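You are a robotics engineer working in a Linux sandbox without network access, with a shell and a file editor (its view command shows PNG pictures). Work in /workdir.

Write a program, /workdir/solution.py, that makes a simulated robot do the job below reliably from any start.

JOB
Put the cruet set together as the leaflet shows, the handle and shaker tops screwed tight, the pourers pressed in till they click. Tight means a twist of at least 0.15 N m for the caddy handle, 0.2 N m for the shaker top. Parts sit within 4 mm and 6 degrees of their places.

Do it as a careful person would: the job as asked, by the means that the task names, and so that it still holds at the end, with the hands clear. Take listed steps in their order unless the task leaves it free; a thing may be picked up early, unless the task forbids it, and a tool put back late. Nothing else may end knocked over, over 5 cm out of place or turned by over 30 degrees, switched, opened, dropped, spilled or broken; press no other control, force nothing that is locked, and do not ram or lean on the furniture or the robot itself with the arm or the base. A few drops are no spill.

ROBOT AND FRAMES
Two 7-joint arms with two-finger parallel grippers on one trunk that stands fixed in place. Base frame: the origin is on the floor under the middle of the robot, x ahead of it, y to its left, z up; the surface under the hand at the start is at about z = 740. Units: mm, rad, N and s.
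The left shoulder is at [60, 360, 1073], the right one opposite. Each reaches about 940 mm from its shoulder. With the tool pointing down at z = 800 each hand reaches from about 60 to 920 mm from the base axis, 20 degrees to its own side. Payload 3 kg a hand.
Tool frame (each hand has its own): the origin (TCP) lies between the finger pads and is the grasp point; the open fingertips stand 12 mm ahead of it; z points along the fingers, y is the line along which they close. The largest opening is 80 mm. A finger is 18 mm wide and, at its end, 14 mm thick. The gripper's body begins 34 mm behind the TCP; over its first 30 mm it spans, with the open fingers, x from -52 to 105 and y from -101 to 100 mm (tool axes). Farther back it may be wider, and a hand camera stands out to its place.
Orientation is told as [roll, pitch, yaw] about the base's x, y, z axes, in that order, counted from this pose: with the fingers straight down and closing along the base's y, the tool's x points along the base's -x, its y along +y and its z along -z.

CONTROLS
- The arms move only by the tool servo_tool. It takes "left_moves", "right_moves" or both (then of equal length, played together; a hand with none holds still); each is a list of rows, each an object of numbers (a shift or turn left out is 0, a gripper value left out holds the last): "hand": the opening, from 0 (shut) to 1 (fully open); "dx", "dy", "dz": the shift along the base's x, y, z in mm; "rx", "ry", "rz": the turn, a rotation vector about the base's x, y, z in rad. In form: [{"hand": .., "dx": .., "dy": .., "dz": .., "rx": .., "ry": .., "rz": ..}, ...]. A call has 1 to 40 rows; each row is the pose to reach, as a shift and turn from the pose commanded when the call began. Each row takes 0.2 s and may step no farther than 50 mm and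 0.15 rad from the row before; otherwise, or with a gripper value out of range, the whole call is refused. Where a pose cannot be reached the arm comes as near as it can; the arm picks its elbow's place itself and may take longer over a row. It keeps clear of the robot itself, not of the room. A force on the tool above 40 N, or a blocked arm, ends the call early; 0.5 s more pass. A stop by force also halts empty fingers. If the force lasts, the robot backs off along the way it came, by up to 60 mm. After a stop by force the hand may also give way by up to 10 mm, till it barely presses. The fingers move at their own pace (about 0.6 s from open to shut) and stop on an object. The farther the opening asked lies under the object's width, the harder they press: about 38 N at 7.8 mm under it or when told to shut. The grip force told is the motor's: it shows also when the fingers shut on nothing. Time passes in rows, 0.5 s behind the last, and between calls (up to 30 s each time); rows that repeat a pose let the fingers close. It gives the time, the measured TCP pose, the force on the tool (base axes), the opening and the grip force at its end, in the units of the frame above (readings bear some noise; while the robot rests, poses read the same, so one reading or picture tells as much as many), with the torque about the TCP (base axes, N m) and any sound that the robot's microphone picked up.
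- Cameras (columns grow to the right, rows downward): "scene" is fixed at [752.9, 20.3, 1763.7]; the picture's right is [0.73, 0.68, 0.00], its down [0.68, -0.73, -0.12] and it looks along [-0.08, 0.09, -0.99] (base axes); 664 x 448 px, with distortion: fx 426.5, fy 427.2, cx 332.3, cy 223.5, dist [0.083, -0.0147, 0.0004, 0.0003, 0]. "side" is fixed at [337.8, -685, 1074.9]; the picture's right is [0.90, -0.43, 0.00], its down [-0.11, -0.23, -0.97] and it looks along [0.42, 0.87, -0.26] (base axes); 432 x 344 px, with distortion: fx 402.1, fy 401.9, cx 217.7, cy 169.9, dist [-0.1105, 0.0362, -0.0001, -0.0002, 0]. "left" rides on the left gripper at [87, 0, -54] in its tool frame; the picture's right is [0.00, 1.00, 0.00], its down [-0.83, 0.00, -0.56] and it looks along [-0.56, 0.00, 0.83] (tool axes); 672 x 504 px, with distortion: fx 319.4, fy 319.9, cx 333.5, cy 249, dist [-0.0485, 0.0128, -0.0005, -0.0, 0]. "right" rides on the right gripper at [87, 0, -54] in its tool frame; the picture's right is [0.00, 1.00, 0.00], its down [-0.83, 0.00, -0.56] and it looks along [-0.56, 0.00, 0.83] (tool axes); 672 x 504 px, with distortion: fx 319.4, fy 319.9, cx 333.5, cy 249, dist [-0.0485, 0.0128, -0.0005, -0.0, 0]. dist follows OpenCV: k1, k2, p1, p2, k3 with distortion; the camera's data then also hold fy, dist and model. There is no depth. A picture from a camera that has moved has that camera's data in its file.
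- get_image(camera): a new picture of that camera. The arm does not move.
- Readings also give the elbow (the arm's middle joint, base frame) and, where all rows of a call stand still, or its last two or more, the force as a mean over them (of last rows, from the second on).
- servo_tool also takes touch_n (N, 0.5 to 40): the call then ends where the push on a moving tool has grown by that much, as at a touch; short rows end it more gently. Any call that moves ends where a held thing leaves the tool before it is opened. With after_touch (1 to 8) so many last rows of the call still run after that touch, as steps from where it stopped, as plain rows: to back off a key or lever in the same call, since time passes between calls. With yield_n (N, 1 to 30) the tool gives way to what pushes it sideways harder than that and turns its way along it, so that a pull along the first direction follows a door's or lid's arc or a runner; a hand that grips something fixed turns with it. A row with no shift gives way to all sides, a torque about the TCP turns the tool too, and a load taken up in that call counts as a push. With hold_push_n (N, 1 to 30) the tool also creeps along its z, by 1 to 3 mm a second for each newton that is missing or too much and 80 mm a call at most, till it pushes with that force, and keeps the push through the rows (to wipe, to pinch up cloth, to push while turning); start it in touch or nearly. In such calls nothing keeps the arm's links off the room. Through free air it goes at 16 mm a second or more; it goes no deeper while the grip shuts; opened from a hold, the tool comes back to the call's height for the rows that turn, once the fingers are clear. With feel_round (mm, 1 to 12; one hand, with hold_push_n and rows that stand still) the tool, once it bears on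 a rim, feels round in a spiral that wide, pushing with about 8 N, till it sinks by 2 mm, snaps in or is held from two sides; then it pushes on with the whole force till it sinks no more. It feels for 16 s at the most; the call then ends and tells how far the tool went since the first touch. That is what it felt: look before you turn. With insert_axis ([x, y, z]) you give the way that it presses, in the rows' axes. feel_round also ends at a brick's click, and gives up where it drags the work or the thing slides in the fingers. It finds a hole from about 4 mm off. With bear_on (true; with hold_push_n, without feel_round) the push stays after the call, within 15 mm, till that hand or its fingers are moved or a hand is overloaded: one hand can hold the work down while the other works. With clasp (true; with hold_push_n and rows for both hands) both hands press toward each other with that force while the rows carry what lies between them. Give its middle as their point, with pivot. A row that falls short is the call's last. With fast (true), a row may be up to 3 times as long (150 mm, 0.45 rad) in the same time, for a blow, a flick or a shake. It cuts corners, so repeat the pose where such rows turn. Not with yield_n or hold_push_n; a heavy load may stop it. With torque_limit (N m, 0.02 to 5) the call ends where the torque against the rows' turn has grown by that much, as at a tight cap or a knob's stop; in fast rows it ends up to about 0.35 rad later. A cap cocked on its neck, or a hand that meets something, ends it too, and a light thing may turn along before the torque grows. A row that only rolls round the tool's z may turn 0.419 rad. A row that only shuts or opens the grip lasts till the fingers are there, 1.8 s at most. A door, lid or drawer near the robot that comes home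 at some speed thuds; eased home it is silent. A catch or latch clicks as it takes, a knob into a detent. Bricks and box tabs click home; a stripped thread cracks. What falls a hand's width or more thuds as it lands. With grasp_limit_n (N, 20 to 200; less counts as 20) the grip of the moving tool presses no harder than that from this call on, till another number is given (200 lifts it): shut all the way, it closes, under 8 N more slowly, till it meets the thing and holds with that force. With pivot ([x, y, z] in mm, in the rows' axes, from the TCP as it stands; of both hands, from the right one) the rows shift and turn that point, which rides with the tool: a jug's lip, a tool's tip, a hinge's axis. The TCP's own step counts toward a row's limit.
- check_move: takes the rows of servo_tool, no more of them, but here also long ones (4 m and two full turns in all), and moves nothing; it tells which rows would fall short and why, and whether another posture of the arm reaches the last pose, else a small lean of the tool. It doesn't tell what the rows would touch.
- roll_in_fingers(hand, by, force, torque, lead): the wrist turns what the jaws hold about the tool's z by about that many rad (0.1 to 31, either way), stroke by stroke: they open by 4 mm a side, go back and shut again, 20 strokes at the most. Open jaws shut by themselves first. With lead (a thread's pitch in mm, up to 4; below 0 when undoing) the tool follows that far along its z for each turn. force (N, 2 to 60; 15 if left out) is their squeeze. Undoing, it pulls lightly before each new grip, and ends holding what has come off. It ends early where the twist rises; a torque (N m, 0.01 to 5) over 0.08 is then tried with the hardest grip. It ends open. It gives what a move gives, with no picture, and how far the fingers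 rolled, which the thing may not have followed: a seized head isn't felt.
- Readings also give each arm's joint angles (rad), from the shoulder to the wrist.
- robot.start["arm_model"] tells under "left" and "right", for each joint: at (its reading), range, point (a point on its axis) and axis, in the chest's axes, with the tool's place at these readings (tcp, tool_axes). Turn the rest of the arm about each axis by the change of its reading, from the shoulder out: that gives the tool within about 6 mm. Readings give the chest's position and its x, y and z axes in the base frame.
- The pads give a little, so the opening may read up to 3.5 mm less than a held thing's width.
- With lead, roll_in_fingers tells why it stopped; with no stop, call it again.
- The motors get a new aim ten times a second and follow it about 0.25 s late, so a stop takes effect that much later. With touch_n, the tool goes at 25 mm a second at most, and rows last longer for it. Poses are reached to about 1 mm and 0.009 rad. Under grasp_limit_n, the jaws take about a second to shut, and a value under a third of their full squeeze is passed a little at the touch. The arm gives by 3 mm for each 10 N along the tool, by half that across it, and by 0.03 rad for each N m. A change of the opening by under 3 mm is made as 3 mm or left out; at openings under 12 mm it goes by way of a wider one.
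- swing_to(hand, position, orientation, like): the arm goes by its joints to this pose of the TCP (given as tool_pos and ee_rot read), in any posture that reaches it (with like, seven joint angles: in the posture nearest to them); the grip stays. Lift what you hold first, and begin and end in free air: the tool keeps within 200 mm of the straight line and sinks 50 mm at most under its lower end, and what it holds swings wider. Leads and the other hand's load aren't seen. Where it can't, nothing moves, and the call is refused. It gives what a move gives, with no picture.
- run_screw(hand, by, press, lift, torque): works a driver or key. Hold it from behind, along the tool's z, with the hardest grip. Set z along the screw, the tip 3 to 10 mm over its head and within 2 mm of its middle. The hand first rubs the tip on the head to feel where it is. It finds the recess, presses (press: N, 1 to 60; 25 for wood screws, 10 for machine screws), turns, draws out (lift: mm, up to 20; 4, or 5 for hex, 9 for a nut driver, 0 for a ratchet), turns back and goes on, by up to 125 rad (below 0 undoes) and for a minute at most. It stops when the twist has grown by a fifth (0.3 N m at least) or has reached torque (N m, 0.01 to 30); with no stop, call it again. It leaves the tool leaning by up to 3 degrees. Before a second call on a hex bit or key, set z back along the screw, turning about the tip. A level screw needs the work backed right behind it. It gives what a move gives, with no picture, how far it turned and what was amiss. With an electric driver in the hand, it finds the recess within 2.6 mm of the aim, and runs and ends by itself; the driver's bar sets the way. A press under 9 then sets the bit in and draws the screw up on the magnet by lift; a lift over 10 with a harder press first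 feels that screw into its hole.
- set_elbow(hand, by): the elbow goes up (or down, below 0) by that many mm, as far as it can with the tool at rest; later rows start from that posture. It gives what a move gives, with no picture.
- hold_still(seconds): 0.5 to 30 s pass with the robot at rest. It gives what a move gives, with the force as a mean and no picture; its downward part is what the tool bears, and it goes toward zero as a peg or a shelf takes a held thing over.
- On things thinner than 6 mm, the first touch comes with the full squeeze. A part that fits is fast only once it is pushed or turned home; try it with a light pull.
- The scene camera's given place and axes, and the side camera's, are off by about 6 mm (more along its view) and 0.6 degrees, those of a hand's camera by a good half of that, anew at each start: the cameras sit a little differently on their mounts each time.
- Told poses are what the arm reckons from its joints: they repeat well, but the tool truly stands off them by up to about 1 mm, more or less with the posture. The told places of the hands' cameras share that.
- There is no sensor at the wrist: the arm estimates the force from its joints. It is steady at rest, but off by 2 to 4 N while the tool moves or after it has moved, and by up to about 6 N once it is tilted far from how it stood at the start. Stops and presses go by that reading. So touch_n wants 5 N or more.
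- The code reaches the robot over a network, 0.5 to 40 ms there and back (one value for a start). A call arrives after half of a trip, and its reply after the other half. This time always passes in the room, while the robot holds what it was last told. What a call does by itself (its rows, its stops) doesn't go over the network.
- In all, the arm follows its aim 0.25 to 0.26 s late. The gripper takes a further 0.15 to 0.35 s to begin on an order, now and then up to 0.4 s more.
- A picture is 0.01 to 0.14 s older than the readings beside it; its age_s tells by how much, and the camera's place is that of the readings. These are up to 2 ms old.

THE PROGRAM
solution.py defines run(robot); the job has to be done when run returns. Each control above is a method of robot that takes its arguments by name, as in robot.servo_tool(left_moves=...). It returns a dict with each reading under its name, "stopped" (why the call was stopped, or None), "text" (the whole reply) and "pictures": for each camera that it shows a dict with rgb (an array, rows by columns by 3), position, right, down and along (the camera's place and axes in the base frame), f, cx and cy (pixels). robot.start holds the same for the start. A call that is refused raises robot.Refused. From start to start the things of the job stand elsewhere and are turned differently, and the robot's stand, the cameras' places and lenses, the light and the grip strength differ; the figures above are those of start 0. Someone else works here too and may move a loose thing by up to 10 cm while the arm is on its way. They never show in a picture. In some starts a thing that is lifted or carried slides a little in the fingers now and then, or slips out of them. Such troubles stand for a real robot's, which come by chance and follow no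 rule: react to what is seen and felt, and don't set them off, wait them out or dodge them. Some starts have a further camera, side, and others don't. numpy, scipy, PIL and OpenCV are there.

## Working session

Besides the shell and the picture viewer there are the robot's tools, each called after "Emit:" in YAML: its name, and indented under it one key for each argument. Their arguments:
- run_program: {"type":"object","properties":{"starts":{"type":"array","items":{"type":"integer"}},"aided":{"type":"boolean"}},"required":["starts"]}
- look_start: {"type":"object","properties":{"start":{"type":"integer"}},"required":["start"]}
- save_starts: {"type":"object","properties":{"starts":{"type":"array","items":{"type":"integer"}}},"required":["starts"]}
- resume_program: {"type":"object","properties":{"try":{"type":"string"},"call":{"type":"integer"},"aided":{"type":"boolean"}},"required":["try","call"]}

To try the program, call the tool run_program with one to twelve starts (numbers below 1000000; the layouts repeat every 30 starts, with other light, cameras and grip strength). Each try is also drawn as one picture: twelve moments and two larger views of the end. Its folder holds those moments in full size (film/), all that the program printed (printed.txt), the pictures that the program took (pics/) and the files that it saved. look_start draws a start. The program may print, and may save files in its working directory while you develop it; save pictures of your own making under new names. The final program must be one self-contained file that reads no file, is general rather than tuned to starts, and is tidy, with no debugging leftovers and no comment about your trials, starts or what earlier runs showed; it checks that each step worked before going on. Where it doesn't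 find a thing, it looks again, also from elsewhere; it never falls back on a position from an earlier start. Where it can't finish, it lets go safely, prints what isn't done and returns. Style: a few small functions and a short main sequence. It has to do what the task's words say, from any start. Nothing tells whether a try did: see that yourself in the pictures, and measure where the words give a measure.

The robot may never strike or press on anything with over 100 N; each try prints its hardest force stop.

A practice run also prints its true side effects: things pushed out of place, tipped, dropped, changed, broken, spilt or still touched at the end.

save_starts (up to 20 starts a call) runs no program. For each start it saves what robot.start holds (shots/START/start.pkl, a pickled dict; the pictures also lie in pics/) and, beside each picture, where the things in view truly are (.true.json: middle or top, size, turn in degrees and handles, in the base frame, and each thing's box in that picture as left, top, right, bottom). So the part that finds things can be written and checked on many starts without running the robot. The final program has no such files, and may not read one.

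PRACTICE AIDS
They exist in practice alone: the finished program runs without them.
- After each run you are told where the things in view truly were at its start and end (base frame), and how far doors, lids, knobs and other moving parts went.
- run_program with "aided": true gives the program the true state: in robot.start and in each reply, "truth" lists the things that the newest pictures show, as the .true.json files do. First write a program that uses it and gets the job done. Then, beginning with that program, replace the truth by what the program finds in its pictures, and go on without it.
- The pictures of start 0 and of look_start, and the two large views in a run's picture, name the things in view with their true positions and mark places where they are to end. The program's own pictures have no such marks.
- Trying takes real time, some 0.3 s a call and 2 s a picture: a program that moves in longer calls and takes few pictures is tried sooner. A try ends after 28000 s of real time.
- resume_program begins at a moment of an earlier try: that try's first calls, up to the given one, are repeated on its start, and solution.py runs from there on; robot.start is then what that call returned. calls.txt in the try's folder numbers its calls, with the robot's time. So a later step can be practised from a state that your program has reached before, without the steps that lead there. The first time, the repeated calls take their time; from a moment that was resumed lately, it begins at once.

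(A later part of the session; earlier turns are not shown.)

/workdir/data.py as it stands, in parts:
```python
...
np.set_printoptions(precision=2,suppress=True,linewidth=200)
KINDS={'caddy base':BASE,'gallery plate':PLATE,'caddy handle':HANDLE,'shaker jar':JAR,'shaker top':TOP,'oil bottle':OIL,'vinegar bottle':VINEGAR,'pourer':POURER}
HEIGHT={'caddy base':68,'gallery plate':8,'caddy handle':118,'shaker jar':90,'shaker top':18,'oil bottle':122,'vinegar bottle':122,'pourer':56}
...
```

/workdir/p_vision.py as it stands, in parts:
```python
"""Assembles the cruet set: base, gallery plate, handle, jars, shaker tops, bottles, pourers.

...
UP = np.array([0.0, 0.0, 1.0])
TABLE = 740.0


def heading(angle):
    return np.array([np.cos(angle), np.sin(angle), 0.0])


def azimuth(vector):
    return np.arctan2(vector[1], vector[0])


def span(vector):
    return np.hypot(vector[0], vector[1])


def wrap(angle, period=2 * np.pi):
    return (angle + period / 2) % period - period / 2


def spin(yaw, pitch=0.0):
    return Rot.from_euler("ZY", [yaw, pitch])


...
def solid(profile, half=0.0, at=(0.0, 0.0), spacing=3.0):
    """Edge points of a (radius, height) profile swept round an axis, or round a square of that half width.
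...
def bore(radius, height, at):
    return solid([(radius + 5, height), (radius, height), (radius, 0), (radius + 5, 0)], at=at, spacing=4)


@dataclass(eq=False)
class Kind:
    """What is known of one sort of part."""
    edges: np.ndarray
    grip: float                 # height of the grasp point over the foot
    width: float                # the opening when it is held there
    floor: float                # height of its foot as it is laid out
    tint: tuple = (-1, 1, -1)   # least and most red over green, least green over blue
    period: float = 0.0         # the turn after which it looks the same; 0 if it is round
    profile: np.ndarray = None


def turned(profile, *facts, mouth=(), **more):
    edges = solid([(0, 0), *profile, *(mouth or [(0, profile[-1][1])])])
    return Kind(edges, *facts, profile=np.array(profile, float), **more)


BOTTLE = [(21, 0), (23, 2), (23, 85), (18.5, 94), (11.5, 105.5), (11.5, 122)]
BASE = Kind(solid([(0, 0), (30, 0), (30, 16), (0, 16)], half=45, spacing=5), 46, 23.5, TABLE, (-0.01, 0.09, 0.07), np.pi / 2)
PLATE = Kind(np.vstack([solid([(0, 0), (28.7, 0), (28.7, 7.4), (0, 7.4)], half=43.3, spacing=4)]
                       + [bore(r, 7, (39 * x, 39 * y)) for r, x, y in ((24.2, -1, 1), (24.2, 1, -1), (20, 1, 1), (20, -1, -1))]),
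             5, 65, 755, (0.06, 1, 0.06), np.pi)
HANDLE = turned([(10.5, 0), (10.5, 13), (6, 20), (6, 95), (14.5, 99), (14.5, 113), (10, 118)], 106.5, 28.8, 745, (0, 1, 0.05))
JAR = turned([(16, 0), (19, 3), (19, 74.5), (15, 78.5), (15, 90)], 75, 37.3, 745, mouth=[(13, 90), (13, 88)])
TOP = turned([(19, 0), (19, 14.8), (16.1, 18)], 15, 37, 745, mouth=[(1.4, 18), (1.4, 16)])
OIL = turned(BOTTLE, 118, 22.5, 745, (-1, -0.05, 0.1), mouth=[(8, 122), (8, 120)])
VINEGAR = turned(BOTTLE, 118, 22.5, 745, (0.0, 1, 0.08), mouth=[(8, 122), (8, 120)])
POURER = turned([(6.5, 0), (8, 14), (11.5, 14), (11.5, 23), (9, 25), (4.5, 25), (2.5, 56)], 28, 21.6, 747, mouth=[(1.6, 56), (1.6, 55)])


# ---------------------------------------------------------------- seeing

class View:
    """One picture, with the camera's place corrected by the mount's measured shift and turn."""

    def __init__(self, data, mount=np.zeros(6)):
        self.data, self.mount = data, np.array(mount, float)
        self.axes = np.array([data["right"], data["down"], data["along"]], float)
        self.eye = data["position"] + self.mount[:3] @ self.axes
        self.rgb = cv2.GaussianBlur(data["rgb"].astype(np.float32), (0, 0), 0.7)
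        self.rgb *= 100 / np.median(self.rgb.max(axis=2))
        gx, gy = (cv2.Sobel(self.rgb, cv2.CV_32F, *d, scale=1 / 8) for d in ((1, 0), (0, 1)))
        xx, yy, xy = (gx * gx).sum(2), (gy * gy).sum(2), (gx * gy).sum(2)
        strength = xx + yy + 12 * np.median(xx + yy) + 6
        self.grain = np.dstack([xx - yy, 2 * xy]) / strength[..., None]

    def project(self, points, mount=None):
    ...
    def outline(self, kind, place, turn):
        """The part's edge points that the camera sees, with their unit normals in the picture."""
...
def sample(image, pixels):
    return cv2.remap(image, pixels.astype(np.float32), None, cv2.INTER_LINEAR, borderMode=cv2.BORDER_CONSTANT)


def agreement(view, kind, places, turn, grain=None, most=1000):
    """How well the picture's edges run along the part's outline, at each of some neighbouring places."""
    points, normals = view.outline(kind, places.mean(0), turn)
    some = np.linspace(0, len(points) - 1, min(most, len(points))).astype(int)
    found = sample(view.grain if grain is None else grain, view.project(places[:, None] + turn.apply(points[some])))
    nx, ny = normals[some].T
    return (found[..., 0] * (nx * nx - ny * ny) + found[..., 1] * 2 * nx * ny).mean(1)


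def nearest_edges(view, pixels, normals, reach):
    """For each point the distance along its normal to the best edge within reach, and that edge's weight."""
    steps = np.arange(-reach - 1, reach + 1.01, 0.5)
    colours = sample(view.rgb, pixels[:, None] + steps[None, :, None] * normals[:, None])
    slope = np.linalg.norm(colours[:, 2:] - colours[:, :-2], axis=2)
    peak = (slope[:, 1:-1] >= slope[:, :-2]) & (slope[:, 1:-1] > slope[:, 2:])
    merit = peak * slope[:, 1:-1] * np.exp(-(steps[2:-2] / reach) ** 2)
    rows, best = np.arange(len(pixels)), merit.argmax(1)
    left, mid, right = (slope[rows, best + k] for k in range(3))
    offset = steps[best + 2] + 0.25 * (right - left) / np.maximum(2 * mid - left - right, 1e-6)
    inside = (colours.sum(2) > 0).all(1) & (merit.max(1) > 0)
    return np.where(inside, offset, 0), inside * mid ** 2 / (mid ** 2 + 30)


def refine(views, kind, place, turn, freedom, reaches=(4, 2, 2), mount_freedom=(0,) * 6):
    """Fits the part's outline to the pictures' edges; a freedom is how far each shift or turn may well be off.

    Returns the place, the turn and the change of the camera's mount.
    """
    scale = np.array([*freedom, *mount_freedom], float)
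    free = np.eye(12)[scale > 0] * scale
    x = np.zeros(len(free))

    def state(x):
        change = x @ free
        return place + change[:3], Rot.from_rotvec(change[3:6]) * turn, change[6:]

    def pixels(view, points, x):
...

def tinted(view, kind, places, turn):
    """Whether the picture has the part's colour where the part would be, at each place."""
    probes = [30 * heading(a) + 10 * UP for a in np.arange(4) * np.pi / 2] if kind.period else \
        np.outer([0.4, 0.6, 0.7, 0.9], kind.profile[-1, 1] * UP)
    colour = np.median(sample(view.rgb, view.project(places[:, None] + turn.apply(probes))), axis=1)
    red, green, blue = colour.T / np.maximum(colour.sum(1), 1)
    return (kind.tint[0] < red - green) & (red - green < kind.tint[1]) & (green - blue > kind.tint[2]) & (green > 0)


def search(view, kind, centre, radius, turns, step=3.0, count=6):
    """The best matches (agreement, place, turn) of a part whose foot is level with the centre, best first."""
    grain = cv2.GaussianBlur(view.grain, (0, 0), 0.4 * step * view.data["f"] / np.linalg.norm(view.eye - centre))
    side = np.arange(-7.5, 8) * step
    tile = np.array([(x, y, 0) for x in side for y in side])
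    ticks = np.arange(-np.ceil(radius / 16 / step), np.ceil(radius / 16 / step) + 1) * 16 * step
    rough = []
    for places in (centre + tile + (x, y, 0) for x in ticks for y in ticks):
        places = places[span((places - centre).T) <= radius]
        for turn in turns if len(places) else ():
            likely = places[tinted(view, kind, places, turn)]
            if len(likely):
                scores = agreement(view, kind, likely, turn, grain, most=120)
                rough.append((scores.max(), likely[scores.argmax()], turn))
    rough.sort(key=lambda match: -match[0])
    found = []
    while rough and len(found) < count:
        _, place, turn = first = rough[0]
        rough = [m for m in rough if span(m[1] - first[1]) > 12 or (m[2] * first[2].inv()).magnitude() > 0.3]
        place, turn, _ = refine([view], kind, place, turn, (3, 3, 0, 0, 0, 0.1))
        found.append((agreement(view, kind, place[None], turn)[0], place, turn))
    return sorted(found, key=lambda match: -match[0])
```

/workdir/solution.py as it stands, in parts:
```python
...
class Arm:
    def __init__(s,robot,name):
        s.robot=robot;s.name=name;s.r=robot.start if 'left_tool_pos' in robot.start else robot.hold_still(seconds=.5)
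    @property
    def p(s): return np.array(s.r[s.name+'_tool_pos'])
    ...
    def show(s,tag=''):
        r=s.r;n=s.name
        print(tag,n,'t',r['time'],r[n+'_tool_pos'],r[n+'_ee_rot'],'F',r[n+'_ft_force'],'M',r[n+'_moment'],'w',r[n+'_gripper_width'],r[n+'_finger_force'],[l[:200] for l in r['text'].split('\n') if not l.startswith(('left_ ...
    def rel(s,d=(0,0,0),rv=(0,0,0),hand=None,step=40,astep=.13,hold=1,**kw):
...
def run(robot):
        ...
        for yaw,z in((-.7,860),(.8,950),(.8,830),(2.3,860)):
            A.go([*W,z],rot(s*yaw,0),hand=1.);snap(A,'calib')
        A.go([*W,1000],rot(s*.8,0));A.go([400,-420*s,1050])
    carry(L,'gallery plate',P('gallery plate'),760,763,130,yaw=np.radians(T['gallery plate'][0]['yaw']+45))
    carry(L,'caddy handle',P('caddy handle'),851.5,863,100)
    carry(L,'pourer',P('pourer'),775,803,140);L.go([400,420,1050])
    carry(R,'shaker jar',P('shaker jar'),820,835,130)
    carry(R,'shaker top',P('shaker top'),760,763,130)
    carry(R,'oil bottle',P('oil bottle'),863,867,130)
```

```bash
cd /workdir
python3 - <<'EOF'
s=open('p_vision.py').read()
s=s.replace('''        xx, yy, xy = (gx * gx).sum(2), (gy * gy).sum(2), (gx * gy).sum(2)
        strength = xx + yy + 12 * np.median(xx + yy) + 6
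''','''        xx, yy, xy = (cv2.GaussianBlur(g.sum(2), (0, 0), 0.9) for g in (gx * gx, gy * gy, gx * gy))
        strength = xx + yy + 3 * np.median(xx + yy) + 1.5
''')
i=s.index('@dataclass(eq=False)');j=s.index('# ---------------------------------------------------------------- seeing')
s=s[:i]+'''@dataclass(eq=False)
class Kind:
    """What is known of one sort of part."""
    edges: np.ndarray
    floor: float                # height of its foot as it is laid out
    grip: float                 # height over the foot at which it is taken
    width: float                # the opening when it is held there
    entry: float = 0.0          # how far its foot sinks from the rim of its seat to where it rests
    proud: float = 0.0          # how far it sinks from there as it is fastened
    waist: float = 0.0          # where along it it is taken when it lies
    tint: tuple = (-1, 1, -1)   # least and most red over green, least green over blue
    period: float = 0.0         # the turn after which it looks the same; 0 if it is round
    profile: np.ndarray = None

    @property
    def height(self):
        return self.edges[:, 2].max()


def turned(profile, mouth, **facts):
    top = profile[-1][1]
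    edges = solid([(0, 0), *profile, (mouth, top)] + [(mouth, top - 1)] * (mouth > 0))
    return Kind(edges, profile=np.array(profile, float), **facts)


BASE = Kind(np.vstack([solid([(0, 0), (30, 0), (30, 16), (0, 16)], half=45, spacing=4),
                       solid([(12, 16), (12, 50), (0, 50)], spacing=6), solid([(3, 58), (3, 68), (0, 68)], spacing=5)]),
            floor=TABLE, grip=46, width=23.5, tint=(-0.01, 0.09, 0.07), period=np.pi / 2)
PLATE = Kind(np.vstack([solid([(0, 0), (28.7, 0), (28.7, 7.4), (0, 7.4)], half=43.3, spacing=4),
                        bore(24.2, 7, (-39, 39)), bore(24.2, 7, (39, -39)), bore(20, 7, (39, 39)), bore(20, 7, (-39, -39))]),
             floor=755, grip=5, width=65, entry=8, tint=(0.06, 1, 0.06), period=np.pi)
HANDLE = turned([(10.5, 0), (10.5, 13), (6, 20), (6, 95), (14.5, 99), (14.5, 113), (10, 118)], 0,
                floor=745, grip=106.5, width=28.8, entry=4, proud=6, waist=106, tint=(0, 1, 0.05))
JAR = turned([(16, 0), (19, 3), (19, 74.5), (15, 78.5), (15, 90)], 13, floor=745, grip=75, width=37.3, entry=42, waist=60)
TOP = turned([(19, 0), (19, 14.8), (16.1, 18)], 1.4, floor=745, grip=15, width=37, entry=7, proud=4, waist=9)
OIL, VINEGAR = (turned([(21, 0), (23, 2), (23, 85), (18.5, 94), (11.5, 105.5), (11.5, 122)], 8,
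                       floor=745, grip=118, width=22.5, entry=42, waist=78, tint=tint)
                for tint in ((-1, -0.05, 0.1), (0, 1, 0.08)))
POURER = turned([(6.5, 0), (8, 14), (11.5, 14), (11.5, 23), (9, 25), (4.5, 25), (2.5, 56)], 1.6,
                floor=747, grip=28, width=21.6, entry=12.6, proud=1.4, waist=19)


'''+s[j:]
i=s.index('def agreement(');j=s.index('def nearest_edges')
s=s[:i]+'''def agreement(view, kind, places, turn, grain=None, most=1000):
    """How well the picture's edges run along the part's outline, at each of some neighbouring places."""
    points, normals = view.outline(kind, places.mean(0), turn)
    some = np.linspace(0, len(points) - 1, min(most, len(points))).astype(int)
    found = sample(view.grain if grain is None else grain, view.project(places[:, None] + turn.apply(points[some])))
    nx, ny = normals[some].T
    return (found[..., 0] * (nx * nx - ny * ny) + found[..., 1] * 2 * nx * ny).mean(1)


def match(views, kind, place, turn):
    return np.mean([agreement(view, kind, place[None], turn)[0] for view in views])


'''+s[j:]
i=s.index('def tinted(')
s=s[:i]+'''def tinted(view, kind, places, turn):
    """Whether the picture has the part's colour where the part would be, at each place."""
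    probes = ([28 * heading(a) + 10 * UP for a in np.arange(4) * np.pi / 2] if kind.period
              else np.outer([0.4, 0.6, 0.7, 0.9], kind.height * UP))
    colour = np.median(sample(view.rgb, view.project(places[:, None] + turn.apply(probes))), axis=1)
    red, green, blue = colour.T / np.maximum(colour.sum(1), 1)
    return (kind.tint[0] < red - green) & (red - green < kind.tint[1]) & (green - blue > kind.tint[2]) & (green > 0)


def search(views, kind, centre, radius, turns, taken=(), step=3.0):
    """The best match (agreement, place, turn) of a part whose foot is level with the centre, off the taken places."""
    grains = [cv2.GaussianBlur(v.grain, (0, 0), 0.4 * step * v.data["f"] / np.linalg.norm(v.eye - centre)) for v in views]
    side = np.arange(-7.5, 8) * step
    tile = np.array([(x, y, 0) for x in side for y in side])
    ticks = np.arange(-np.ceil(radius / 16 / step), np.ceil(radius / 16 / step) + 1) * 16 * step
    rough = []
    for middles in (centre + tile + (x, y, 0) for x in ticks for y in ticks):
        free = span((middles - centre).T) <= radius
        for place in taken:
            free &= span((middles - place).T) > 22
        for turn in turns if free.any() else ():
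            places = middles[free] - turn.apply(kind.height / 2 * UP) * [1, 1, 0]
            places = places[np.any([tinted(view, kind, places, turn) for view in views], axis=0)]
            if len(places):
                scores = sum(agreement(view, kind, places, turn, grain, most=90) for view, grain in zip(views, grains))
                rough.append((scores.max(), places[scores.argmax()], turn))
    found = [(0.0, centre, turns[0])]
    for _, place, turn in sorted(rough, key=lambda m: -m[0])[:8]:
        place, turn, _ = refine(views, kind, place, turn, (3, 3, 2 * (len(views) > 1), 0, 0, 0.1))
        found.append((match(views, kind, place, turn), place, turn))
    log("   search", [(round(m[0], 2), *m[1].round()) for m in sorted(found, key=lambda m: -m[0])[:4]])  # dev
    return max(found, key=lambda m: m[0])
'''
s=s.replace('''TABLE = 740.0
''','''TABLE = 740.0
np.set_printoptions(precision=2, suppress=True, linewidth=200, legacy="1.25")  # dev
log = print  # dev
''')
open('p_vision.py','w').write(s)
EOF
python3 -c "import numpy,scipy,cv2;print(numpy.__version__,scipy.__version__,cv2.__version__)"; python3 -c "import p_vision"; grep -n "stopped\|heard" -r runs/013_start0/printed.txt runs/014_start3/printed.txt runs/012_start0/printed.txt | cut -c1-420 | head -20; cat runs/014_start1/calls.txt | tail -3
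```

```text
2.3.5 1.16.1 4.12.0
runs/012_start0/printed.txt:13: right t 506.1 [470.7, 87.7, 873.8] [0.003, 0.004, 1.623] F [1.3, -0.1, 0.1] M [-0.07, -0.09, -0.1] w 22.6 38.5 ['stops so far: 1, the hardest at 40 N', "stopped in row 12 (right hand): the force on the tool changed by as much as was asked; the commanded pose now lies on the row's line, as far along as the tool got"]
runs/012_start0/printed.txt:32: left t 532.7 [470.4, 88.1, 891.8] [0.002, 0.002, -1.522] F [-0.7, 0.2, -0.4] M [-0.17, -0.11, -0.08] w 21.8 38.9 ['stops so far: 1, the hardest at 40 N', "stopped in row 13 (left hand): the force on the tool changed by as much as was asked; the commanded pose now lies on the row's line, as far along as the tool got"]
runs/012_start0/printed.txt:35: left t 534.1 [471.4, 87.2, 892.0] [0.003, -0.001, -1.522] F [0.3, -0.9, -0.3] M [0.08, 0.07, 0.09] w 21.8 38.0 ['stops so far: 1, the hardest at 40 N', "stopped in row 4 (left hand): the force on the tool changed by as much as was asked; the commanded pose now lies on the row's line, as far along as the tool got"]
runs/012_start0/printed.txt:38: left t 535.9 [471.2, 87.3, 890.6] [0.003, -0.001, -1.522] F [-0.7, -1.4, 2.4] M [0.14, 0.01, 0.05] w 21.8 37.7 ['heard: snap', 'stops so far: 1, the hardest at 40 N', "stopped in row 6 (left hand): the force on the tool changed by as much as was asked; the commanded pose now lies on the row's line, as far along as the tool got"]
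runs/012_start0/printed.txt:41: left t 538.0 [471.2, 87.2, 890.6] [0.003, -0.001, -1.522] F [-0.7, -0.8, 0.7] M [-0.01, -0.09, 0.0] w 21.8 38.1 ['stops so far: 1, the hardest at 40 N', "stopped in row 8 (left hand): the force on the tool changed by as much as was asked; the commanded pose now lies on the row's line, as far along as the tool got"]
runs/012_start0/printed.txt:44: left t 540.5 [471.9, 86.8, 890.7] [0.002, -0.007, -1.524] F [-1.7, 0.3, 4.6] M [-0.12, 0.3, 0.01] w 21.8 38.1 ['stops so far: 2, the hardest at 43 N', 'stopped in row 10 (left hand): the force on the tool passed its limit at 43 N (the readings are from after the stop); the commanded pose is now the measured one']
144 209.7 s servo_tool
145 210.8 s servo_tool
146 212.4 s servo_tool
```

```bash
cd /workdir && cat runs/*/printed.txt | grep -o "\[['\"].*" | sed 's/[0-9.]\+/N/g' | sort | uniq -c | sort -rn | cut -c1-330 | head -30
```

```text
     34 ['stops so far: N, the hardest at N N']
     17 ["right joints allow a turn about the tool's z of: [N, -N]"]
     16 ["left joints allow a turn about the tool's z of: [N, -N]"]
      6 ['stopped in row N (right hand): the torque grew by the amount asked; the commanded pose is now the measured one']
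      5 ['stopped in row N (left hand): the torque grew by the amount asked; the commanded pose is now the measured one']
      5 ["stopped in row N (left hand): the force on the tool changed by as much as was asked; the commanded pose now lies on the row's line, as far along as the tool got"]
      4 ['fingers rolled: N', 'strokes: N']
      3 ['stops so far: N, the hardest at N N', "stopped in row N (left hand): the force on the tool changed by as much as was asked; the commanded pose now lies on the row's line, as far along as the tool got"]
      2 ['stops so far: N, the hardest at N N', 'stopped in row N (left hand): the force on the tool passed its limit at N N (the readings are from after the stop); the commanded pose is now the measured one']
      2 ["stopped in row N (right hand): the force on the tool changed by as much as was asked; the commanded pose now lies on the row's line, as far along as the tool got"]
      1 ['stops so far: N, the hardest at N N', "stopped in row N (right hand): the force on the tool changed by as much as was asked; the commanded pose now lies on the row's line, as far along as the tool got"]
      1 ['stopped', 'text', 'taken', 'truth', 'pictures'])
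      1 ['heard: snap', 'stops so far: N, the hardest at N N', "stopped in row N (left hand): the force on the tool changed by as much as was asked; the commanded pose now lies on the row's line, as far along as the tool got"]
```

```bash
cd /workdir && python3 - <<'EOF'
s=open('p_vision.py').read()
s=s.replace('''def refine(views, kind, place, turn, freedom, reaches=(4, 2, 2), mount_freedom=(0,) * 6):
    """Fits the part's outline to the pictures' edges; a freedom is how far each shift or turn may well be off.

    Returns the place, the turn and the change of the camera's mount.
    """
''','''def refine(views, kind, place, turn, freedom, reaches=(4, 2, 2), axes=Rot.identity(), mount_freedom=(0,) * 6):
    """Fits the part's outline to the pictures' edges; returns its place and turn, and the change of the mount.

    A freedom tells how far each shift along the axes, and each turn about them, may well be off.
    """
''')
s=s.replace("return place + change[:3], Rot.from_rotvec(change[3:6]) * turn, change[6:]","return place + axes.apply(change[:3]), Rot.from_rotvec(axes.apply(change[3:6])) * turn, change[6:]")
open('p_vision.py','w').write(s)
EOF
cat > p_arm.py <<'EOF'


# ---------------------------------------------------------------- moving

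ALOFT = 945.0       # at this height an empty hand clears every part
SKIM = 768.0        # at this height a carried part clears the trays


class Trouble(Exception):
    """A step did not go as it should."""


@dataclass(eq=False)
class Part:
    name: str
    kind: Kind
    host: "Part" = None         # the part that it goes on
    offset: tuple = (0, 0, 0)   # its place on the host
    place: np.ndarray = None
    turn: Rot = Rot.identity()
    handled: bool = False       # a hand has had it, so it may be anywhere
    seated: bool = False
    fast: bool = False

    @property
    def seat(self):
        return self.host.place + self.host.turn.apply(self.offset)

    @property
    def axis(self):
        return self.turn.apply(UP)

    @property
    def middle(self):
        return self.place + self.axis * self.kind.height / 2

    @property
    def lying(self):
        return self.axis[2] < 0.7


def turn_of(pose):
    return Rot.from_euler("xyz", pose[3:])


def hand_points(opening):
    """Points that fill the hand's body, its front box, its camera and its fingers, in the hand's axes."""
    boxes = [(-20, 20, -101, 101, 34, 64), (30, 52, -20, 20, 45, 83), (-110, -72, -20, 20, 48, 85)]
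    boxes += [(-9, 9, side * opening / 2, side * (opening / 2 + thick), low, high)
              for side in (-1, 1) for thick, low, high in ((14, -12, 8), (28, 8, 34))]
    grids = (np.meshgrid(*(np.linspace(a, b, int(abs(b - a) / 11) + 2) for a, b in zip(box[::2], box[1::2]))) for box in boxes)
    return np.vstack([np.reshape(grid, (3, -1)).T for grid in grids])


def gaps(points, pose, parts):
    """From each of the hand's points to each point of the parts nearby: how far aside it is, and how far above."""
    near = [p for p in parts if span(p.middle - pose[:3]) < 230]
    cloud = np.vstack([np.zeros((1, 3))] + [p.place + p.turn.apply(p.kind.edges[::3, :3]) for p in near])
    points = pose[:3] + turn_of(pose).apply(points)
    return cdist(points[:, :2], cloud[:, :2]), points[:, 2:] - cloud[:, 2]


def subdivide(poses, step):
    """The straight way from the first pose through the others, in steps of one row."""
    path = []
    for a, b in zip(poses, poses[1:]):
        count = int(np.ceil(max(np.linalg.norm((b - a)[:3]) / step, np.linalg.norm((b - a)[3:]) / 0.13) - 1e-6))
        path += [a + (b - a) * (k + 1) / count for k in range(count)]
    return path


class Arm:
    def __init__(self, robot, name):
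        self.robot, self.name, self.reply = robot, name, robot.start
        self.side = 1 if name == "left" else -1
        self.shoulder = np.array([60.0, 360.0 * self.side, 1073.0])
        self.mount = np.zeros(6)
        self.load = None        # the held part
        self.hold = None        # its place and turn in the hand's axes
        self.origin = None      # the place and turn from which it was taken

    def read(self, what):
        return np.array(self.reply[f"{self.name}_{what}"])

    def posed(self, place, turn):
        """The pose, with its yaw counted within the range of this arm's wrist."""
        roll, pitch, yaw = turn.as_euler("xyz")
        middle = 0.0 if self.side > 0 else 1.4
        return np.array([*place, roll, pitch, middle + wrap(yaw - middle)])

    @property
    def pose(self):
        return self.posed(self.read("tool_pos"), Rot.from_euler("xyz", self.read("ee_rot")))

    def over(self, point, yaw):
        """The pose with the fingers down at a point; they lean outward where the arm would fall short."""
        return self.posed(point, spin(yaw, -np.clip((span(point - self.shoulder) - 770) / 200, 0, 0.6)))

    def bringing(self, place, turn):
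        """The pose that brings the held part to this place and turn."""
        hand = turn * self.hold[1].inv()
        return self.posed(place - hand.apply(self.hold[0]), hand)

    def can_twist_to(self, pose):
        return -3.4 < azimuth(pose[:3] - self.shoulder) - pose[5] < 1.85

    def servo(self, rows, **options):
        self.reply = self.robot.servo_tool(**{f"{self.name}_moves": rows}, **options)
        if self.reply["stopped"] or "heard" in self.reply["text"]:  # dev
            log("   stop", self.reply["time"], self.pose, self.read("ft_force"), self.reply["stopped"], [l for l in self.reply["text"].split("\n") if "heard" in l])  # dev
        if self.load:
            pose, part = self.pose, self.load
            part.place, part.turn = pose[:3] + turn_of(pose).apply(self.hold[0]), turn_of(pose) * self.hold[1]
            if self.read("gripper_width") < 8:
                self.load = None
                raise Trouble(f"the {part.name} slipped out of the fingers")
        return self.reply["stopped"]

    def play(self, poses, **options):
        """Runs through the poses, one to a row; returns why the call was stopped, if it was."""
        now = self.pose
        changes = ([*(pose - now)[:3], *(turn_of(pose) * turn_of(now).inv()).as_rotvec()] for pose in poses)
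        return self.servo([dict(zip(("dx", "dy", "dz", "rx", "ry", "rz"), map(float, c))) for c in changes], **options)

    def move(self, *poses, step=40.0, **options):
        path = subdivide([self.pose, *poses], step)
        while path:
            turns = np.cumsum([0] + [np.linalg.norm((b - a)[3:]) for a, b in zip(path, path[1:])])
            count = min(39, np.searchsorted(turns, 2.9))
            rows, path = path[:count], path[count:]
            stopped = self.play(rows + rows[-1:], **options)
            miss = np.abs(self.pose - rows[-1])
            if miss[:3].max() > 4 or miss[3:].max() > 0.08:
                log("   miss", self.pose, rows[-1], self.reply["text"][-300:])  # dev
                raise Trouble(f"the {self.name} hand " + ("met something" if stopped else "fell short"))

    def travel(self, pose):
        """Takes the empty hand to a pose by way of the free air over the parts."""
        start, end = self.pose, pose.copy()
        start[2], end[2] = max(start[2], ALOFT), max(end[2], ALOFT)
        self.move(start, end, pose)

    def sink(self, depth, force, step=2.0):
        """Goes straight down till the push has grown by the force; tells whether it has."""
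        count = min(int(np.ceil(depth / step)), 38)
        return bool(self.servo([{"dz": -depth * min(k / count, 1)} for k in range(1, count + 3)], touch_n=force))

    def grip(self, opening):
        if opening:
            self.load = None
        self.servo([{"hand": min(opening / 80, 1.0)}])

    def take(self, part):
        """Notes how the part sits in the hand."""
        back = turn_of(self.pose).inv()
        self.load, self.hold = part, (back.apply(part.place - self.pose[:3]), back * part.turn)

    def park(self):
        rest = self.over(np.array([400.0, 420.0 * self.side, 1050.0]), 0)
        if np.abs(self.pose - rest).max() > 5:
            self.travel(rest)

    def look(self):
        return View(self.robot.get_image(camera=self.name)["pictures"][self.name], self.mount)

    def look_at(self, centre, back, swing, height):
        """A picture taken short of a place, swung round it from the side of the shoulder."""
        yaw = azimuth(centre - self.shoulder) + swing
        self.travel(self.over(np.array([*(centre - back * heading(yaw))[:2], height]), yaw))
        if self.read("gripper_width") < 75:
            self.grip(80)
        return self.look()
EOF
cat > p_job.py <<'EOF'


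# ---------------------------------------------------------------- finding

SEEN = 0.36         # the agreement from which a part counts as seen
FAR_STATIONS = [(200, 0, 1080), (170, -0.7, 980), (170, 0.7, 980)]
NEAR_STATIONS = [(0, 0, 950), (0, 0, 830), (0, -1.5, 860), (0, 1.5, 860)]


def standing(kind):
    return [spin(yaw) for yaw in np.arange(-np.pi, kind.period - np.pi, 0.14)] or [spin(0)]


def calibrate(arm, base, stations, radius):
    """Finds the base, and from pictures of it from several sides, how the hand's camera truly sits."""
    for first in range(3):
        views = [arm.look_at(base.place, *stations[first])]
        score, place, turn = search(views, BASE, base.place, radius, standing(BASE))
        if score < 0.7:
            continue
        base.place = place
        views += [arm.look_at(place, *station) for k, station in enumerate(stations) if k != first]
        place, turn, change = refine(views, BASE, place, turn, (10, 10, 0, 0, 0, 0.1), (16, 12, 8, 4, 2, 2, 2),
                                     mount_freedom=(5, 5, 5, 0.01, 0.01, 0.01))
        scores = [match([View(view.data, arm.mount + change)], BASE, place, turn) for view in views]
        log(" calibrate", arm.name, place, np.array(scores), (arm.mount + change) * [1, 1, 1, 57, 57, 57])  # dev
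        if min(scores) > 0.55:
            base.place, base.turn, arm.mount = place, turn, arm.mount + change
            return
    raise Trouble("the base is not to be seen")


def postures(part, parts):
    """The heights of the foot and the turns in which the part may be found, the likeliest first."""
    kind = part.kind
    yield kind.floor, standing(kind)
    if not part.handled:
        return
    floors = [TABLE + 2] + [TABLE + rise for p, rise in zip(parts, (16, 58)) if p.seated]
    yield from ((floor, standing(kind)) for floor in floors)
    if kind.waist:
        girth = kind.profile[:, 0].max()
        yield from ((floor + girth, [spin(yaw, np.pi / 2) for yaw in np.arange(0, 2 * np.pi, 0.15)]) for floor in floors)


def locate(arm, wanted, centre, radius, parts):
    """Finds the wanted parts round a centre, looking again from other sides and from farther off if need be."""
    missing = list(wanted)
    for scope, swing in ((radius, 0), (radius + 100, 0.5), (radius + 100, -0.5), (320, 0)):
        views = [arm.look_at(centre, scope / 2, swing + side, min(850 + 0.8 * scope, 1090)) for side in (-0.4, 0.4)]
        for part in list(missing):
            taken = [p.middle for p in parts if p not in missing and p.place is not None and not p.kind.period]
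            best = (0.0,)
            for floor, turns in postures(part, parts):
                found = search(views, part.kind, np.array([*centre[:2], floor]), scope, turns, taken)
                best = max(best, found, key=lambda m: m[0])
                if best[0] > 0.55:
                    break
            log(" locate", part.name, round(best[0], 2), best[1:2])  # dev
            if best[0] > SEEN:
                _, part.place, part.turn = best
                missing.remove(part)
        if not missing:
            return
    raise Trouble(f"the {missing[0].name} is not to be seen")


def measure(views, part, freedom, reaches=(8, 4, 2, 2), axes=Rot.identity()):
    """Sharpens the part's place by the pictures; the newest of them must show it there."""
    place, turn, _ = refine(views, part.kind, part.place, part.turn, freedom, reaches, axes)
    score = match(views[-1:], part.kind, place, turn)
    log("   measure", part.name, round(score, 2), place, place - part.place, np.degrees((turn * part.turn.inv()).as_rotvec()))  # dev
    if score < 0.7 * SEEN:
        raise Trouble(f"the {part.name} is not where it was")
    part.place, part.turn = place, turn


def inspect(arm, parts):
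    """Measures the caddy, and sees which of the handled parts sit in their places on it."""
    base, plate = parts[:2]
    frame = plate if plate.seated else base
    views = [arm.look_at(frame.place, 0, yaw - azimuth(frame.place - arm.shoulder), 965) for yaw in (-0.8, 0.8)]
    turns = [spin(yaw) * frame.turn for yaw in np.arange(-5, 6) * 0.14]
    for radius in (10, 160):
        score, place, turn = search(views, frame.kind, frame.place, radius, turns)
        if score > 0.45:
            break
    else:
        raise Trouble("the caddy is not to be seen")
    base.place, base.turn = place - (50 * UP if plate.seated else 0), turn
    log(" inspect", arm.name, round(score, 2), place, np.degrees(turn.as_rotvec()[2]))  # dev
    for part in parts[1:]:
        if part.handled and part.host.seated:
            start = part.seat + (0 if part.fast else part.kind.proud) * UP
            freedom = (1.5, 1.5, 2, 0.02, 0.02, 0.03 * bool(part.kind.period))
            place, turn, _ = refine(views, part.kind, start, base.turn, freedom, (6, 3, 2, 2))
            score, off = match(views, part.kind, place, turn), place - part.seat
            part.seated = score > 0.7 * SEEN and span(off) < 3 and -2 < off[2] < 2 + part.kind.proud
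            part.fast &= part.seated and off[2] < 2
            log("   seat", part.name, round(score, 2), off, np.degrees(turn.as_rotvec()), part.seated, part.fast)  # dev
            if part.seated:
                part.place, part.turn = place, spin(turn.as_euler("xyz")[2])


# ---------------------------------------------------------------- handling

def clearest(arm, poses, opening, parts):
    """The first of the poses that leaves the hand room among the parts, or else the one that leaves the most."""
    poses = [pose for pose in poses if arm.can_twist_to(pose)]
    points = hand_points(opening)
    return max(poses, key=lambda pose: min(np.maximum(*gaps(points, pose, parts)).min(), 9))


def fan(yaw):
    """Yaws all round, the nearest to this one first."""
    return yaw + np.array(sorted(np.arange(-15, 16) * 0.2, key=abs))


def upright_grips(arm, part):
    """The poses in which a standing part can be taken, the handiest first."""
    point = part.place + part.kind.grip * part.axis
    if part.kind is PLATE:
        return [arm.posed(point, part.turn * spin(yaw)) for yaw in (np.pi / 4, -3 * np.pi / 4)]
    return [arm.over(point, yaw) for yaw in fan(0)]


def grasp(arm, part, pose, width, parts):
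    """Comes down to the pose, following the part by eye on the way, and shuts the fingers on it."""
    offset, views = pose[:3] - part.place, []
    arm.travel(np.array([*pose[:2], ALOFT, *pose[3:]]))
    arm.grip(width + 22)
    tilt = 0.03 * part.lying
    for height in (ALOFT - pose[2], 28 + part.kind.height - part.kind.grip if not part.lying else 50, 0):
        arm.move(np.array([*(part.place + offset + height * UP), *pose[3:]]), touch_n=8)
        views.append(arm.look())
        measure(views, part, (3, 3, 1.5, tilt, tilt, 0.03 * bool(part.kind.period or part.lying)))
    if np.linalg.norm(part.place + offset - arm.pose[:3]) > 1:
        arm.move(np.array([*(part.place + offset), *pose[3:]]), touch_n=8)
    arm.grip(0)
    log(" grasp", part.name, arm.reply["time"], arm.pose, arm.read("gripper_width"), arm.read("finger_force"))  # dev
    if abs(arm.read("gripper_width") - width) > 3:
        raise Trouble(f"the fingers missed the {part.name}")
    if not part.kind.period and not part.lying:
        part.turn = spin(pose[5])
    part.handled, part.seated, arm.origin = True, False, (part.place, part.turn)
    arm.take(part)


def carry(arm, place, turn, parts, via=None):
    """Carries the held part till it is over a place, no higher than the things on the way call for."""
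    part, goal = arm.load, arm.bringing(place, turn)
    points = np.vstack([hand_points(arm.read("gripper_width")), arm.hold[0] + arm.hold[1].apply(part.kind.edges[::3, :3])])
    others = [p for p in parts if p is not part]
    legs = [goal] if via is None else [arm.bringing(np.array([*via[:2], place[2]]), turn), goal]
    for leg, guard in zip(legs, ({}, {"touch_n": 10})):
        way, height = [arm.pose], arm.pose[2]
        for pose in subdivide([arm.pose, leg], 20):
            aside, above = gaps(points, pose, others)
            lowest = turn_of(pose).apply(points)[:, 2].min()
            height = max(height, SKIM - lowest, pose[2] + 7 - above[aside < 8].min(initial=np.inf))
            way += [np.array([*p[:2], height, *p[3:]]) for p in (way[-1], pose)]
        log(" carry", part.name, way[1][2], way[-1])  # dev
        arm.move(*way[1:], step=21, **guard)
    measure([arm.look()], part, (0.4, 1, 3, 0.01, 0.01, 0.02 * bool(part.kind.period)), (12, 6, 3, 2, 2), turn_of(arm.pose))
    arm.take(part)


def set_down(arm, place, turn, entry=0.0, play=2.5):
    """Lines the held part up just over the rim of its place and lowers it till it rests there."""
    part = arm.load
    for _ in range(3):
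        for _ in range(4):
            arm.move(arm.bringing(place + (entry + 3) * UP, turn), touch_n=8)
            log("   align", part.place - place)  # dev
            if span(part.place - place) < 0.4:
                break
        touched = arm.sink(entry + 7 + play, 8)
        log(" set_down", part.name, arm.reply["time"], touched, part.place - place)  # dev
        if touched and abs(part.place[2] - place[2]) < play:
            return
    raise Trouble(f"the {part.name} does not go into its place")


def let_go(arm):
    """Opens the fingers a little, and takes the hand straight up."""
    arm.grip(arm.read("gripper_width") + 16)
    arm.travel(np.array([*arm.pose[:2], max(ALOFT, arm.pose[2]), *arm.pose[3:]]))


def recover(arm, parts):
    """Puts back what the hand still holds, and frees the hand."""
    try:
        if arm.load:
            carry(arm, *arm.origin, parts)
            set_down(arm, *arm.origin, entry=15)
    except Trouble:
        if arm.load:
            arm.sink(150, 8)
    let_go(arm)


# ---------------------------------------------------------------- fastening

def stroke(arm, arc, push, torque):
    """Pushes on the held part and turns it clockwise; returns the angle turned and whether the torque stopped it."""
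    before = arm.pose[5]
    rows = [{"rz": -float(angle)} for angle in [0] * 4 + list(np.linspace(0, arc, int(arc / 0.14) + 2)[1:])]
    stopped = arm.servo(rows, hold_push_n=push, torque_limit=torque)
    log("   stroke", arm.reply["time"], push, round(before - arm.pose[5], 2), arm.pose, arm.read("ft_force"), arm.read("moment"))  # dev
    angle, pressed = before - arm.pose[5], arm.read("ft_force")[2]
    if pressed > 4:
        arm.servo([{"dz": 0.35 * float(pressed)}])
    return angle, "torque" in (stopped or "")


def regrip(arm, part, yaw):
    """Opens the fingers round a seated part, turns the hand to the yaw and takes the part anew."""
    arm.grip(part.kind.width + 12)
    height = part.seat[2] + part.kind.grip + 1.5
    arm.move(arm.over(np.array([*part.place[:2], height]), yaw))
    measure([arm.look()], part, (1, 1, 2, 0, 0, 0))
    if span(part.place - arm.pose[:3]) > 0.7:
        arm.move(arm.over(np.array([*part.place[:2], height]), yaw))
    arm.grip(0)
    if abs(arm.read("gripper_width") - part.kind.width) > 3:
        raise Trouble(f"the fingers missed the {part.name}")


def screw(arm, part, yaw, arc, turns, firm):
    """Runs the held part down its thread, then tightens it under a firm push till the torque has stopped it twice."""
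    arm.load, turned_by, stops = None, 0.0, 0
    while turned_by < 2 * np.pi * turns + 10 * arc:
        tightening = stops > 0 or turned_by > 2 * np.pi * turns
        angle, stopped = stroke(arm, arc, firm if tightening else 9, 0.35 if tightening else 0.28)
        turned_by += max(angle, 0.3)
        stops += stopped * (2 if tightening else 1)
        if stops >= 4:
            return
        regrip(arm, part, yaw)
    raise Trouble(f"the {part.name} does not come tight")


def press(arm, part):
    """Presses the held part home till it clicks."""
    arm.load = None
    for force in (22, 32):
        arm.sink(force * 0.5 + 3, force, step=0.8)
        if "snap" in arm.reply["text"] or "click" in arm.reply["text"]:
            return
    raise Trouble(f"the {part.name} does not click")


# ---------------------------------------------------------------- the job

def list_parts():
    """The parts in the leaflet's order."""
    base = Part("base", BASE)
    plate = Part("gallery plate", PLATE, base, (0, 0, 50))
    handle = Part("handle", HANDLE, plate, (0, 0, 8))
    jars = [Part(f"{name} jar", JAR, plate, (39 * s, 39 * s, -34)) for name, s in (("first", 1), ("second", -1))]
    tops = [Part(f"top of the {jar.name}", TOP, jar, (0, 0, 79)) for jar in jars]
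    bottles = [Part("oil bottle", OIL, plate, (-39, 39, -34)), Part("vinegar bottle", VINEGAR, plate, (39, -39, -34))]
    pourers = [Part(f"pourer of the {bottle.name}", POURER, bottle, (0, 0, 108)) for bottle in bottles]
    return [base, plate, handle, *jars, *tops, *bottles, *pourers]


def survey(left, right, parts):
    """Finds every part; returns the free spot in front of the lane between the trays."""
    base, plate, handle = parts[:3]
    jars, tops, bottles, pourers = (parts[k:k + 2] for k in (3, 5, 7, 9))
    base.place = np.array([670.0, 50.0, TABLE])
    for arm, other in ((right, left), (left, right)):
        other.park()
        calibrate(arm, base, FAR_STATIONS, 300)
    locate(left, [plate, handle], np.array([700.0, 300.0, TABLE]), 300, parts)
    locate(left, pourers, plate.place + (60, 0, 0), 130, parts)
    left.park()
    locate(right, tops + bottles, np.array([700.0, -220.0, TABLE]), 300, parts)
    locate(right, jars, np.mean([p.place for p in tops + bottles], axis=0), 130, parts)
    for pair in (jars, tops, pourers):
        pair[0].place, pair[1].place = sorted((p.place for p in pair), key=lambda place: abs(place[1] - base.place[1]))
    return np.array([min(p.place[0] for p in tops) - 180, (tops[0].place[1] + plate.place[1] - 25) / 2, TABLE])


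def pick(arm, part, parts):
    others = [p for p in parts if p is not part]
    grasp(arm, part, clearest(arm, upright_grips(arm, part), part.kind.width + 22, others), part.kind.width, parts)


def place_base(left, right, parts, spot):
    """Sets the base down on the free spot with a corner to the front, and calibrates both cameras on it."""
    base = parts[0]
    arm, other = sorted((left, right), key=lambda a: span(base.place - a.shoulder))
    other.park()
    if span(base.place - spot) > 15:
        locate(arm, [base], base.place, 130, parts)
        pick(arm, base, parts)
        turn = spin(wrap(np.pi / 4 - base.turn.as_rotvec()[2], np.pi / 2)) * base.turn
        carry(arm, spot, turn, parts, via=(spot + 40 * heading(0)))
        set_down(arm, spot, turn)
        let_go(arm)
    calibrate(arm, base, NEAR_STATIONS, 130)
    arm.park()
    calibrate(other, base, NEAR_STATIONS, 130)
    base.turn = spin(wrap(base.turn.as_rotvec()[2] + np.pi / 4, np.pi / 2) - np.pi / 4)
    base.seated = base.fast = True


def working_yaw(part, centre):
    """The yaw at which the hand starts to turn a part, or sets one down beside the handle with its camera past it."""
    return 1.5 if part.kind is HANDLE else azimuth(part.seat - centre) + 0.55


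def bring(arm, part, parts):
    """Fetches the part and sets it on its seat, coming round the caddy from the side; the hand still holds it."""
    centre, kind = parts[0].place, part.kind
    locate(arm, [part], part.middle, 130, parts)
    pick(arm, part, parts)
    rest = part.seat + kind.proud * UP
    if kind is PLATE:
        turn = parts[0].turn
    elif kind in (HANDLE, JAR, TOP):
        turn = spin(working_yaw(part, centre))
    else:
        poses = [arm.bringing(rest, spin(yaw)) for yaw in fan(0)]
        turn = turn_of(clearest(arm, poses, kind.width + 16, [p for p in parts if p not in (part, part.host)])) * arm.hold[1]
    side = azimuth(part.place - centre)
    if span(rest - centre) > 20:
        outward = azimuth(rest - centre)
        side = outward + np.clip(wrap(side - outward), -1, 1)
    carry(arm, rest, turn, parts, via=centre + (200 if kind is PLATE else 130) * heading(side))
    set_down(arm, rest, turn, kind.entry)


def fit(arm, part, parts):
    """Brings the part to its seat if it is not there, fastens it, and sees that it sits."""
    inspect(arm, parts)
    yaw = working_yaw(part, parts[0].place)
    if not part.seated:
        bring(arm, part, parts)
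    elif not part.fast:
        grasp(arm, part, arm.over(part.place + part.kind.grip * UP, yaw), part.kind.width, parts)
    if arm.load:
        if part.kind is HANDLE:
            screw(arm, part, yaw, 3.0, 6.5, 15)
        elif part.kind is TOP:
            screw(arm, part, yaw, 1.1, 1.3, 20)
        elif part.kind is POURER:
            press(arm, part)
        part.fast = True
        let_go(arm)
        inspect(arm, parts)
    if not part.fast:
        raise Trouble(f"the {part.name} does not sit in its place")


def persist(step, arms, parts, *facts):
    """Tries a step till it works, a few times at the most."""
    for tries_left in (3, 2, 1, 0):
        try:
            return step(*facts)
        except (Trouble, arms[0].robot.Refused) as trouble:
            print("Trouble:", trouble)
            for arm in arms:
                recover(arm, parts)
            if not tries_left:
                raise Trouble(trouble)


def run(robot):
    left, right = arms = Arm(robot, "left"), Arm(robot, "right")
    parts = list_parts()
    try:
        spot = persist(survey, arms, parts, left, right, parts)
        persist(place_base, arms, parts, left, right, parts, spot)
        for part in parts[1:]:
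            arm, other = (left, right) if part.kind in (PLATE, HANDLE, POURER) else (right, left)
            other.park()
            log("=====", part.name, arm.reply["time"])  # dev
            persist(fit, arms, parts, arm, part, parts)
    except Trouble as trouble:
        print("Stopped:", trouble)
    for arm in arms:
        arm.park()
    undone = [part.name for part in parts if not part.fast]
    print("Not done: " + ", ".join(undone) if undone else "The cruet set is assembled.")
EOF
cat > build.sh <<'EOF'
#!/bin/bash
cd /workdir
if [ "$1" = dev ]; then shift; cat p_vision.py p_arm.py p_job.py "$@" > solution.py; else cat p_vision.py p_arm.py p_job.py | grep -v '# dev$' > solution.py; fi
python3 -c "import solution" && wc -l solution.py
EOF
chmod +x build.sh; ./build.sh dev
```

```text
817 solution.py
```

Emit:
run_program:
  starts: [0]

```text
start 0: the program ran to its end; ended at 217 s after 127 calls; force stops 0; side effects: none; picture: runs/015_start0/film.png
truly, at the start (base frame, mm): caddy base middle [659.0, 102.0, 774.0], turned 106.0 degrees; gallery plate middle [661.0, 377.0, 759.0], turned -83.0 degrees; oil bottle middle [778.0, -139.0, 806.0], turned 88.0 degrees; vinegar bottle middle [774.0, -239.0, 806.0], turned 88.0 degrees; shaker jar middle [703.0, -137.0, 790.0], turned 88.0 degrees; shaker jar middle [699.0, -236.0, 790.0], turned 88.0 degrees; caddy handle middle [779.0, 284.0, 804.0], turned 97.0 degrees; pourer middle [763.0, 435.0, 775.0], turned 97.0 degrees; pourer middle [771.0, 360.0, 775.0], turned 97.0 degrees; shaker top middle [632.0, -134.0, 754.0], turned 88.0 degrees; shaker top middle [628.0, -234.0, 754.0], turned 88.0 degrees; grey bottle tray middle [703.0, -187.0, 747.0], turned -92.0 degrees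; grey caddy tray middle [688.0, 355.0, 750.0], turned -83.0 degrees
truly, at the end (base frame, mm): caddy base middle [448.0, 108.0, 774.0], turned 135.0 degrees; gallery plate middle [448.0, 108.0, 794.0], turned -45.0 degrees; oil bottle middle [778.0, -139.0, 806.0], turned 88.0 degrees; vinegar bottle middle [774.0, -239.0, 806.0], turned 88.0 degrees; shaker jar middle [703.0, -137.0, 790.0], turned 88.0 degrees; shaker jar middle [699.0, -236.0, 790.0], turned 88.0 degrees; caddy handle middle [779.0, 284.0, 804.0], turned 97.0 degrees; pourer middle [763.0, 435.0, 775.0], turned 97.0 degrees; pourer middle [771.0, 360.0, 775.0], turned 97.0 degrees; shaker top middle [632.0, -134.0, 754.0], turned 88.0 degrees; shaker top middle [628.0, -234.0, 754.0], turned 88.0 degrees; grey caddy tray middle [688.0, 355.0, 750.0], turned -83.0 degrees
 660.0, 374.0, 754.0), (0.68, 660.0, 374.0, 755.0), (0.68, 657.0, 376.0, 754.0)]
 locate gallery plate 0.94 (array([660.46, 374.  , 754.  ]),)
   measure gallery plate 0.94 [660.42 374.62 754.96] [-0.03  0.62  0.96] [ 0.    0.   -0.28]
   measure gallery plate 0.77 [660.76 374.44 755.87] [ 0.34 -0.18  0.91] [0.   0.   0.03]
   measure gallery plate 0.63 [660.91 374.31 756.13] [ 0.15 -0.13  0.26] [0.   0.   0.01]
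 grasp gallery plate 155.6 [661.6  374.5  761.4   -0.     0.    -0.67] 65.1 37.9
 carry gallery plate 780.1861035035951 [572.52 263.04 780.19  -0.     0.    -0.  ]
 carry gallery plate 780.160167821729 [448.15 106.41 819.59  -0.     0.    -0.  ]
   measure gallery plate 0.59 [449.26 104.46 813.95] [ 1.79 -1.67 -0.28] [0.07 0.13 0.1 ]
   align [ 0.16  0.38 11.24]
   align [-0.18 -0.38 10.91]
   align [ 0.07 -0.18 10.53]
   stop 174.7 [447.2  107.7  796.2   -0.    -0.01   0.  ] [1.3 0.1 0.4] stopped in row 8 (left hand): the force on the tool changed by as much as was asked; the commanded pose now lies on the row's line, as far along as the tool got []
 set_down gallery plate 174.7 True [ 0.88 -0.38  1.33]
   search [(0.38, 449.0, 100.0, 741.0), (0.37, 445.0, 110.0, 739.0), (0.37, 449.0, 105.0, 740.0), (0.28, 446.0, 101.0, 740.0)]
   search [(0.37, 445.0, 110.0, 739.0), (0.37, 449.0, 105.0, 740.0), (0.37, 445.0, 117.0, 742.0), (0.28, 446.0, 101.0, 740.0)]
Trouble: the caddy is not to be seen
   search [(0.33, 447.0, 113.0, 740.0), (0.32, 446.0, 113.0, 739.0), (0.31, 447.0, 113.0, 740.0), (0.23, 446.0, 113.0, 739.0)]
   search [(0.33, 447.0, 113.0, 740.0), (0.33, 444.0, 116.0, 742.0), (0.32, 446.0, 113.0, 739.0), (0.29, 446.0, 101.0, 739.0)]
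Trouble: the caddy is not to be seen
   search [(0.39, 449.0, 100.0, 742.0), (0.38, 445.0, 110.0, 739.0), (0.35, 444.0, 111.0, 740.0), (0.25, 449.0, 101.0, 739.0)]
   search [(0.38, 445.0, 110.0, 739.0), (0.35, 445.0, 117.0, 742.0), (0.35, 444.0, 111.0, 740.0), (0.28, 447.0, 101.0, 740.0)]
Trouble: the caddy is not to be seen
   search [(0.39, 449.0, 100.0, 742.0), (0.35, 445.0, 109.0, 738.0), (0.34, 446.0, 110.0, 740.0), (0.23, 443.0, 111.0, 740.0)]
   search [(0.35, 445.0, 117.0, 742.0), (0.34, 446.0, 110.0, 740.0), (0.33, 446.0, 101.0, 740.0), (0.23, 443.0, 111.0, 740.0)]
Trouble: the caddy is not to be seen
Stopped: the caddy is not to be seen
Not done: handle, first jar, second jar, top of the first jar, top of the second jar, oil bottle, vinegar bottle, pourer of the oil bottle, pourer of the vinegar bottle
```

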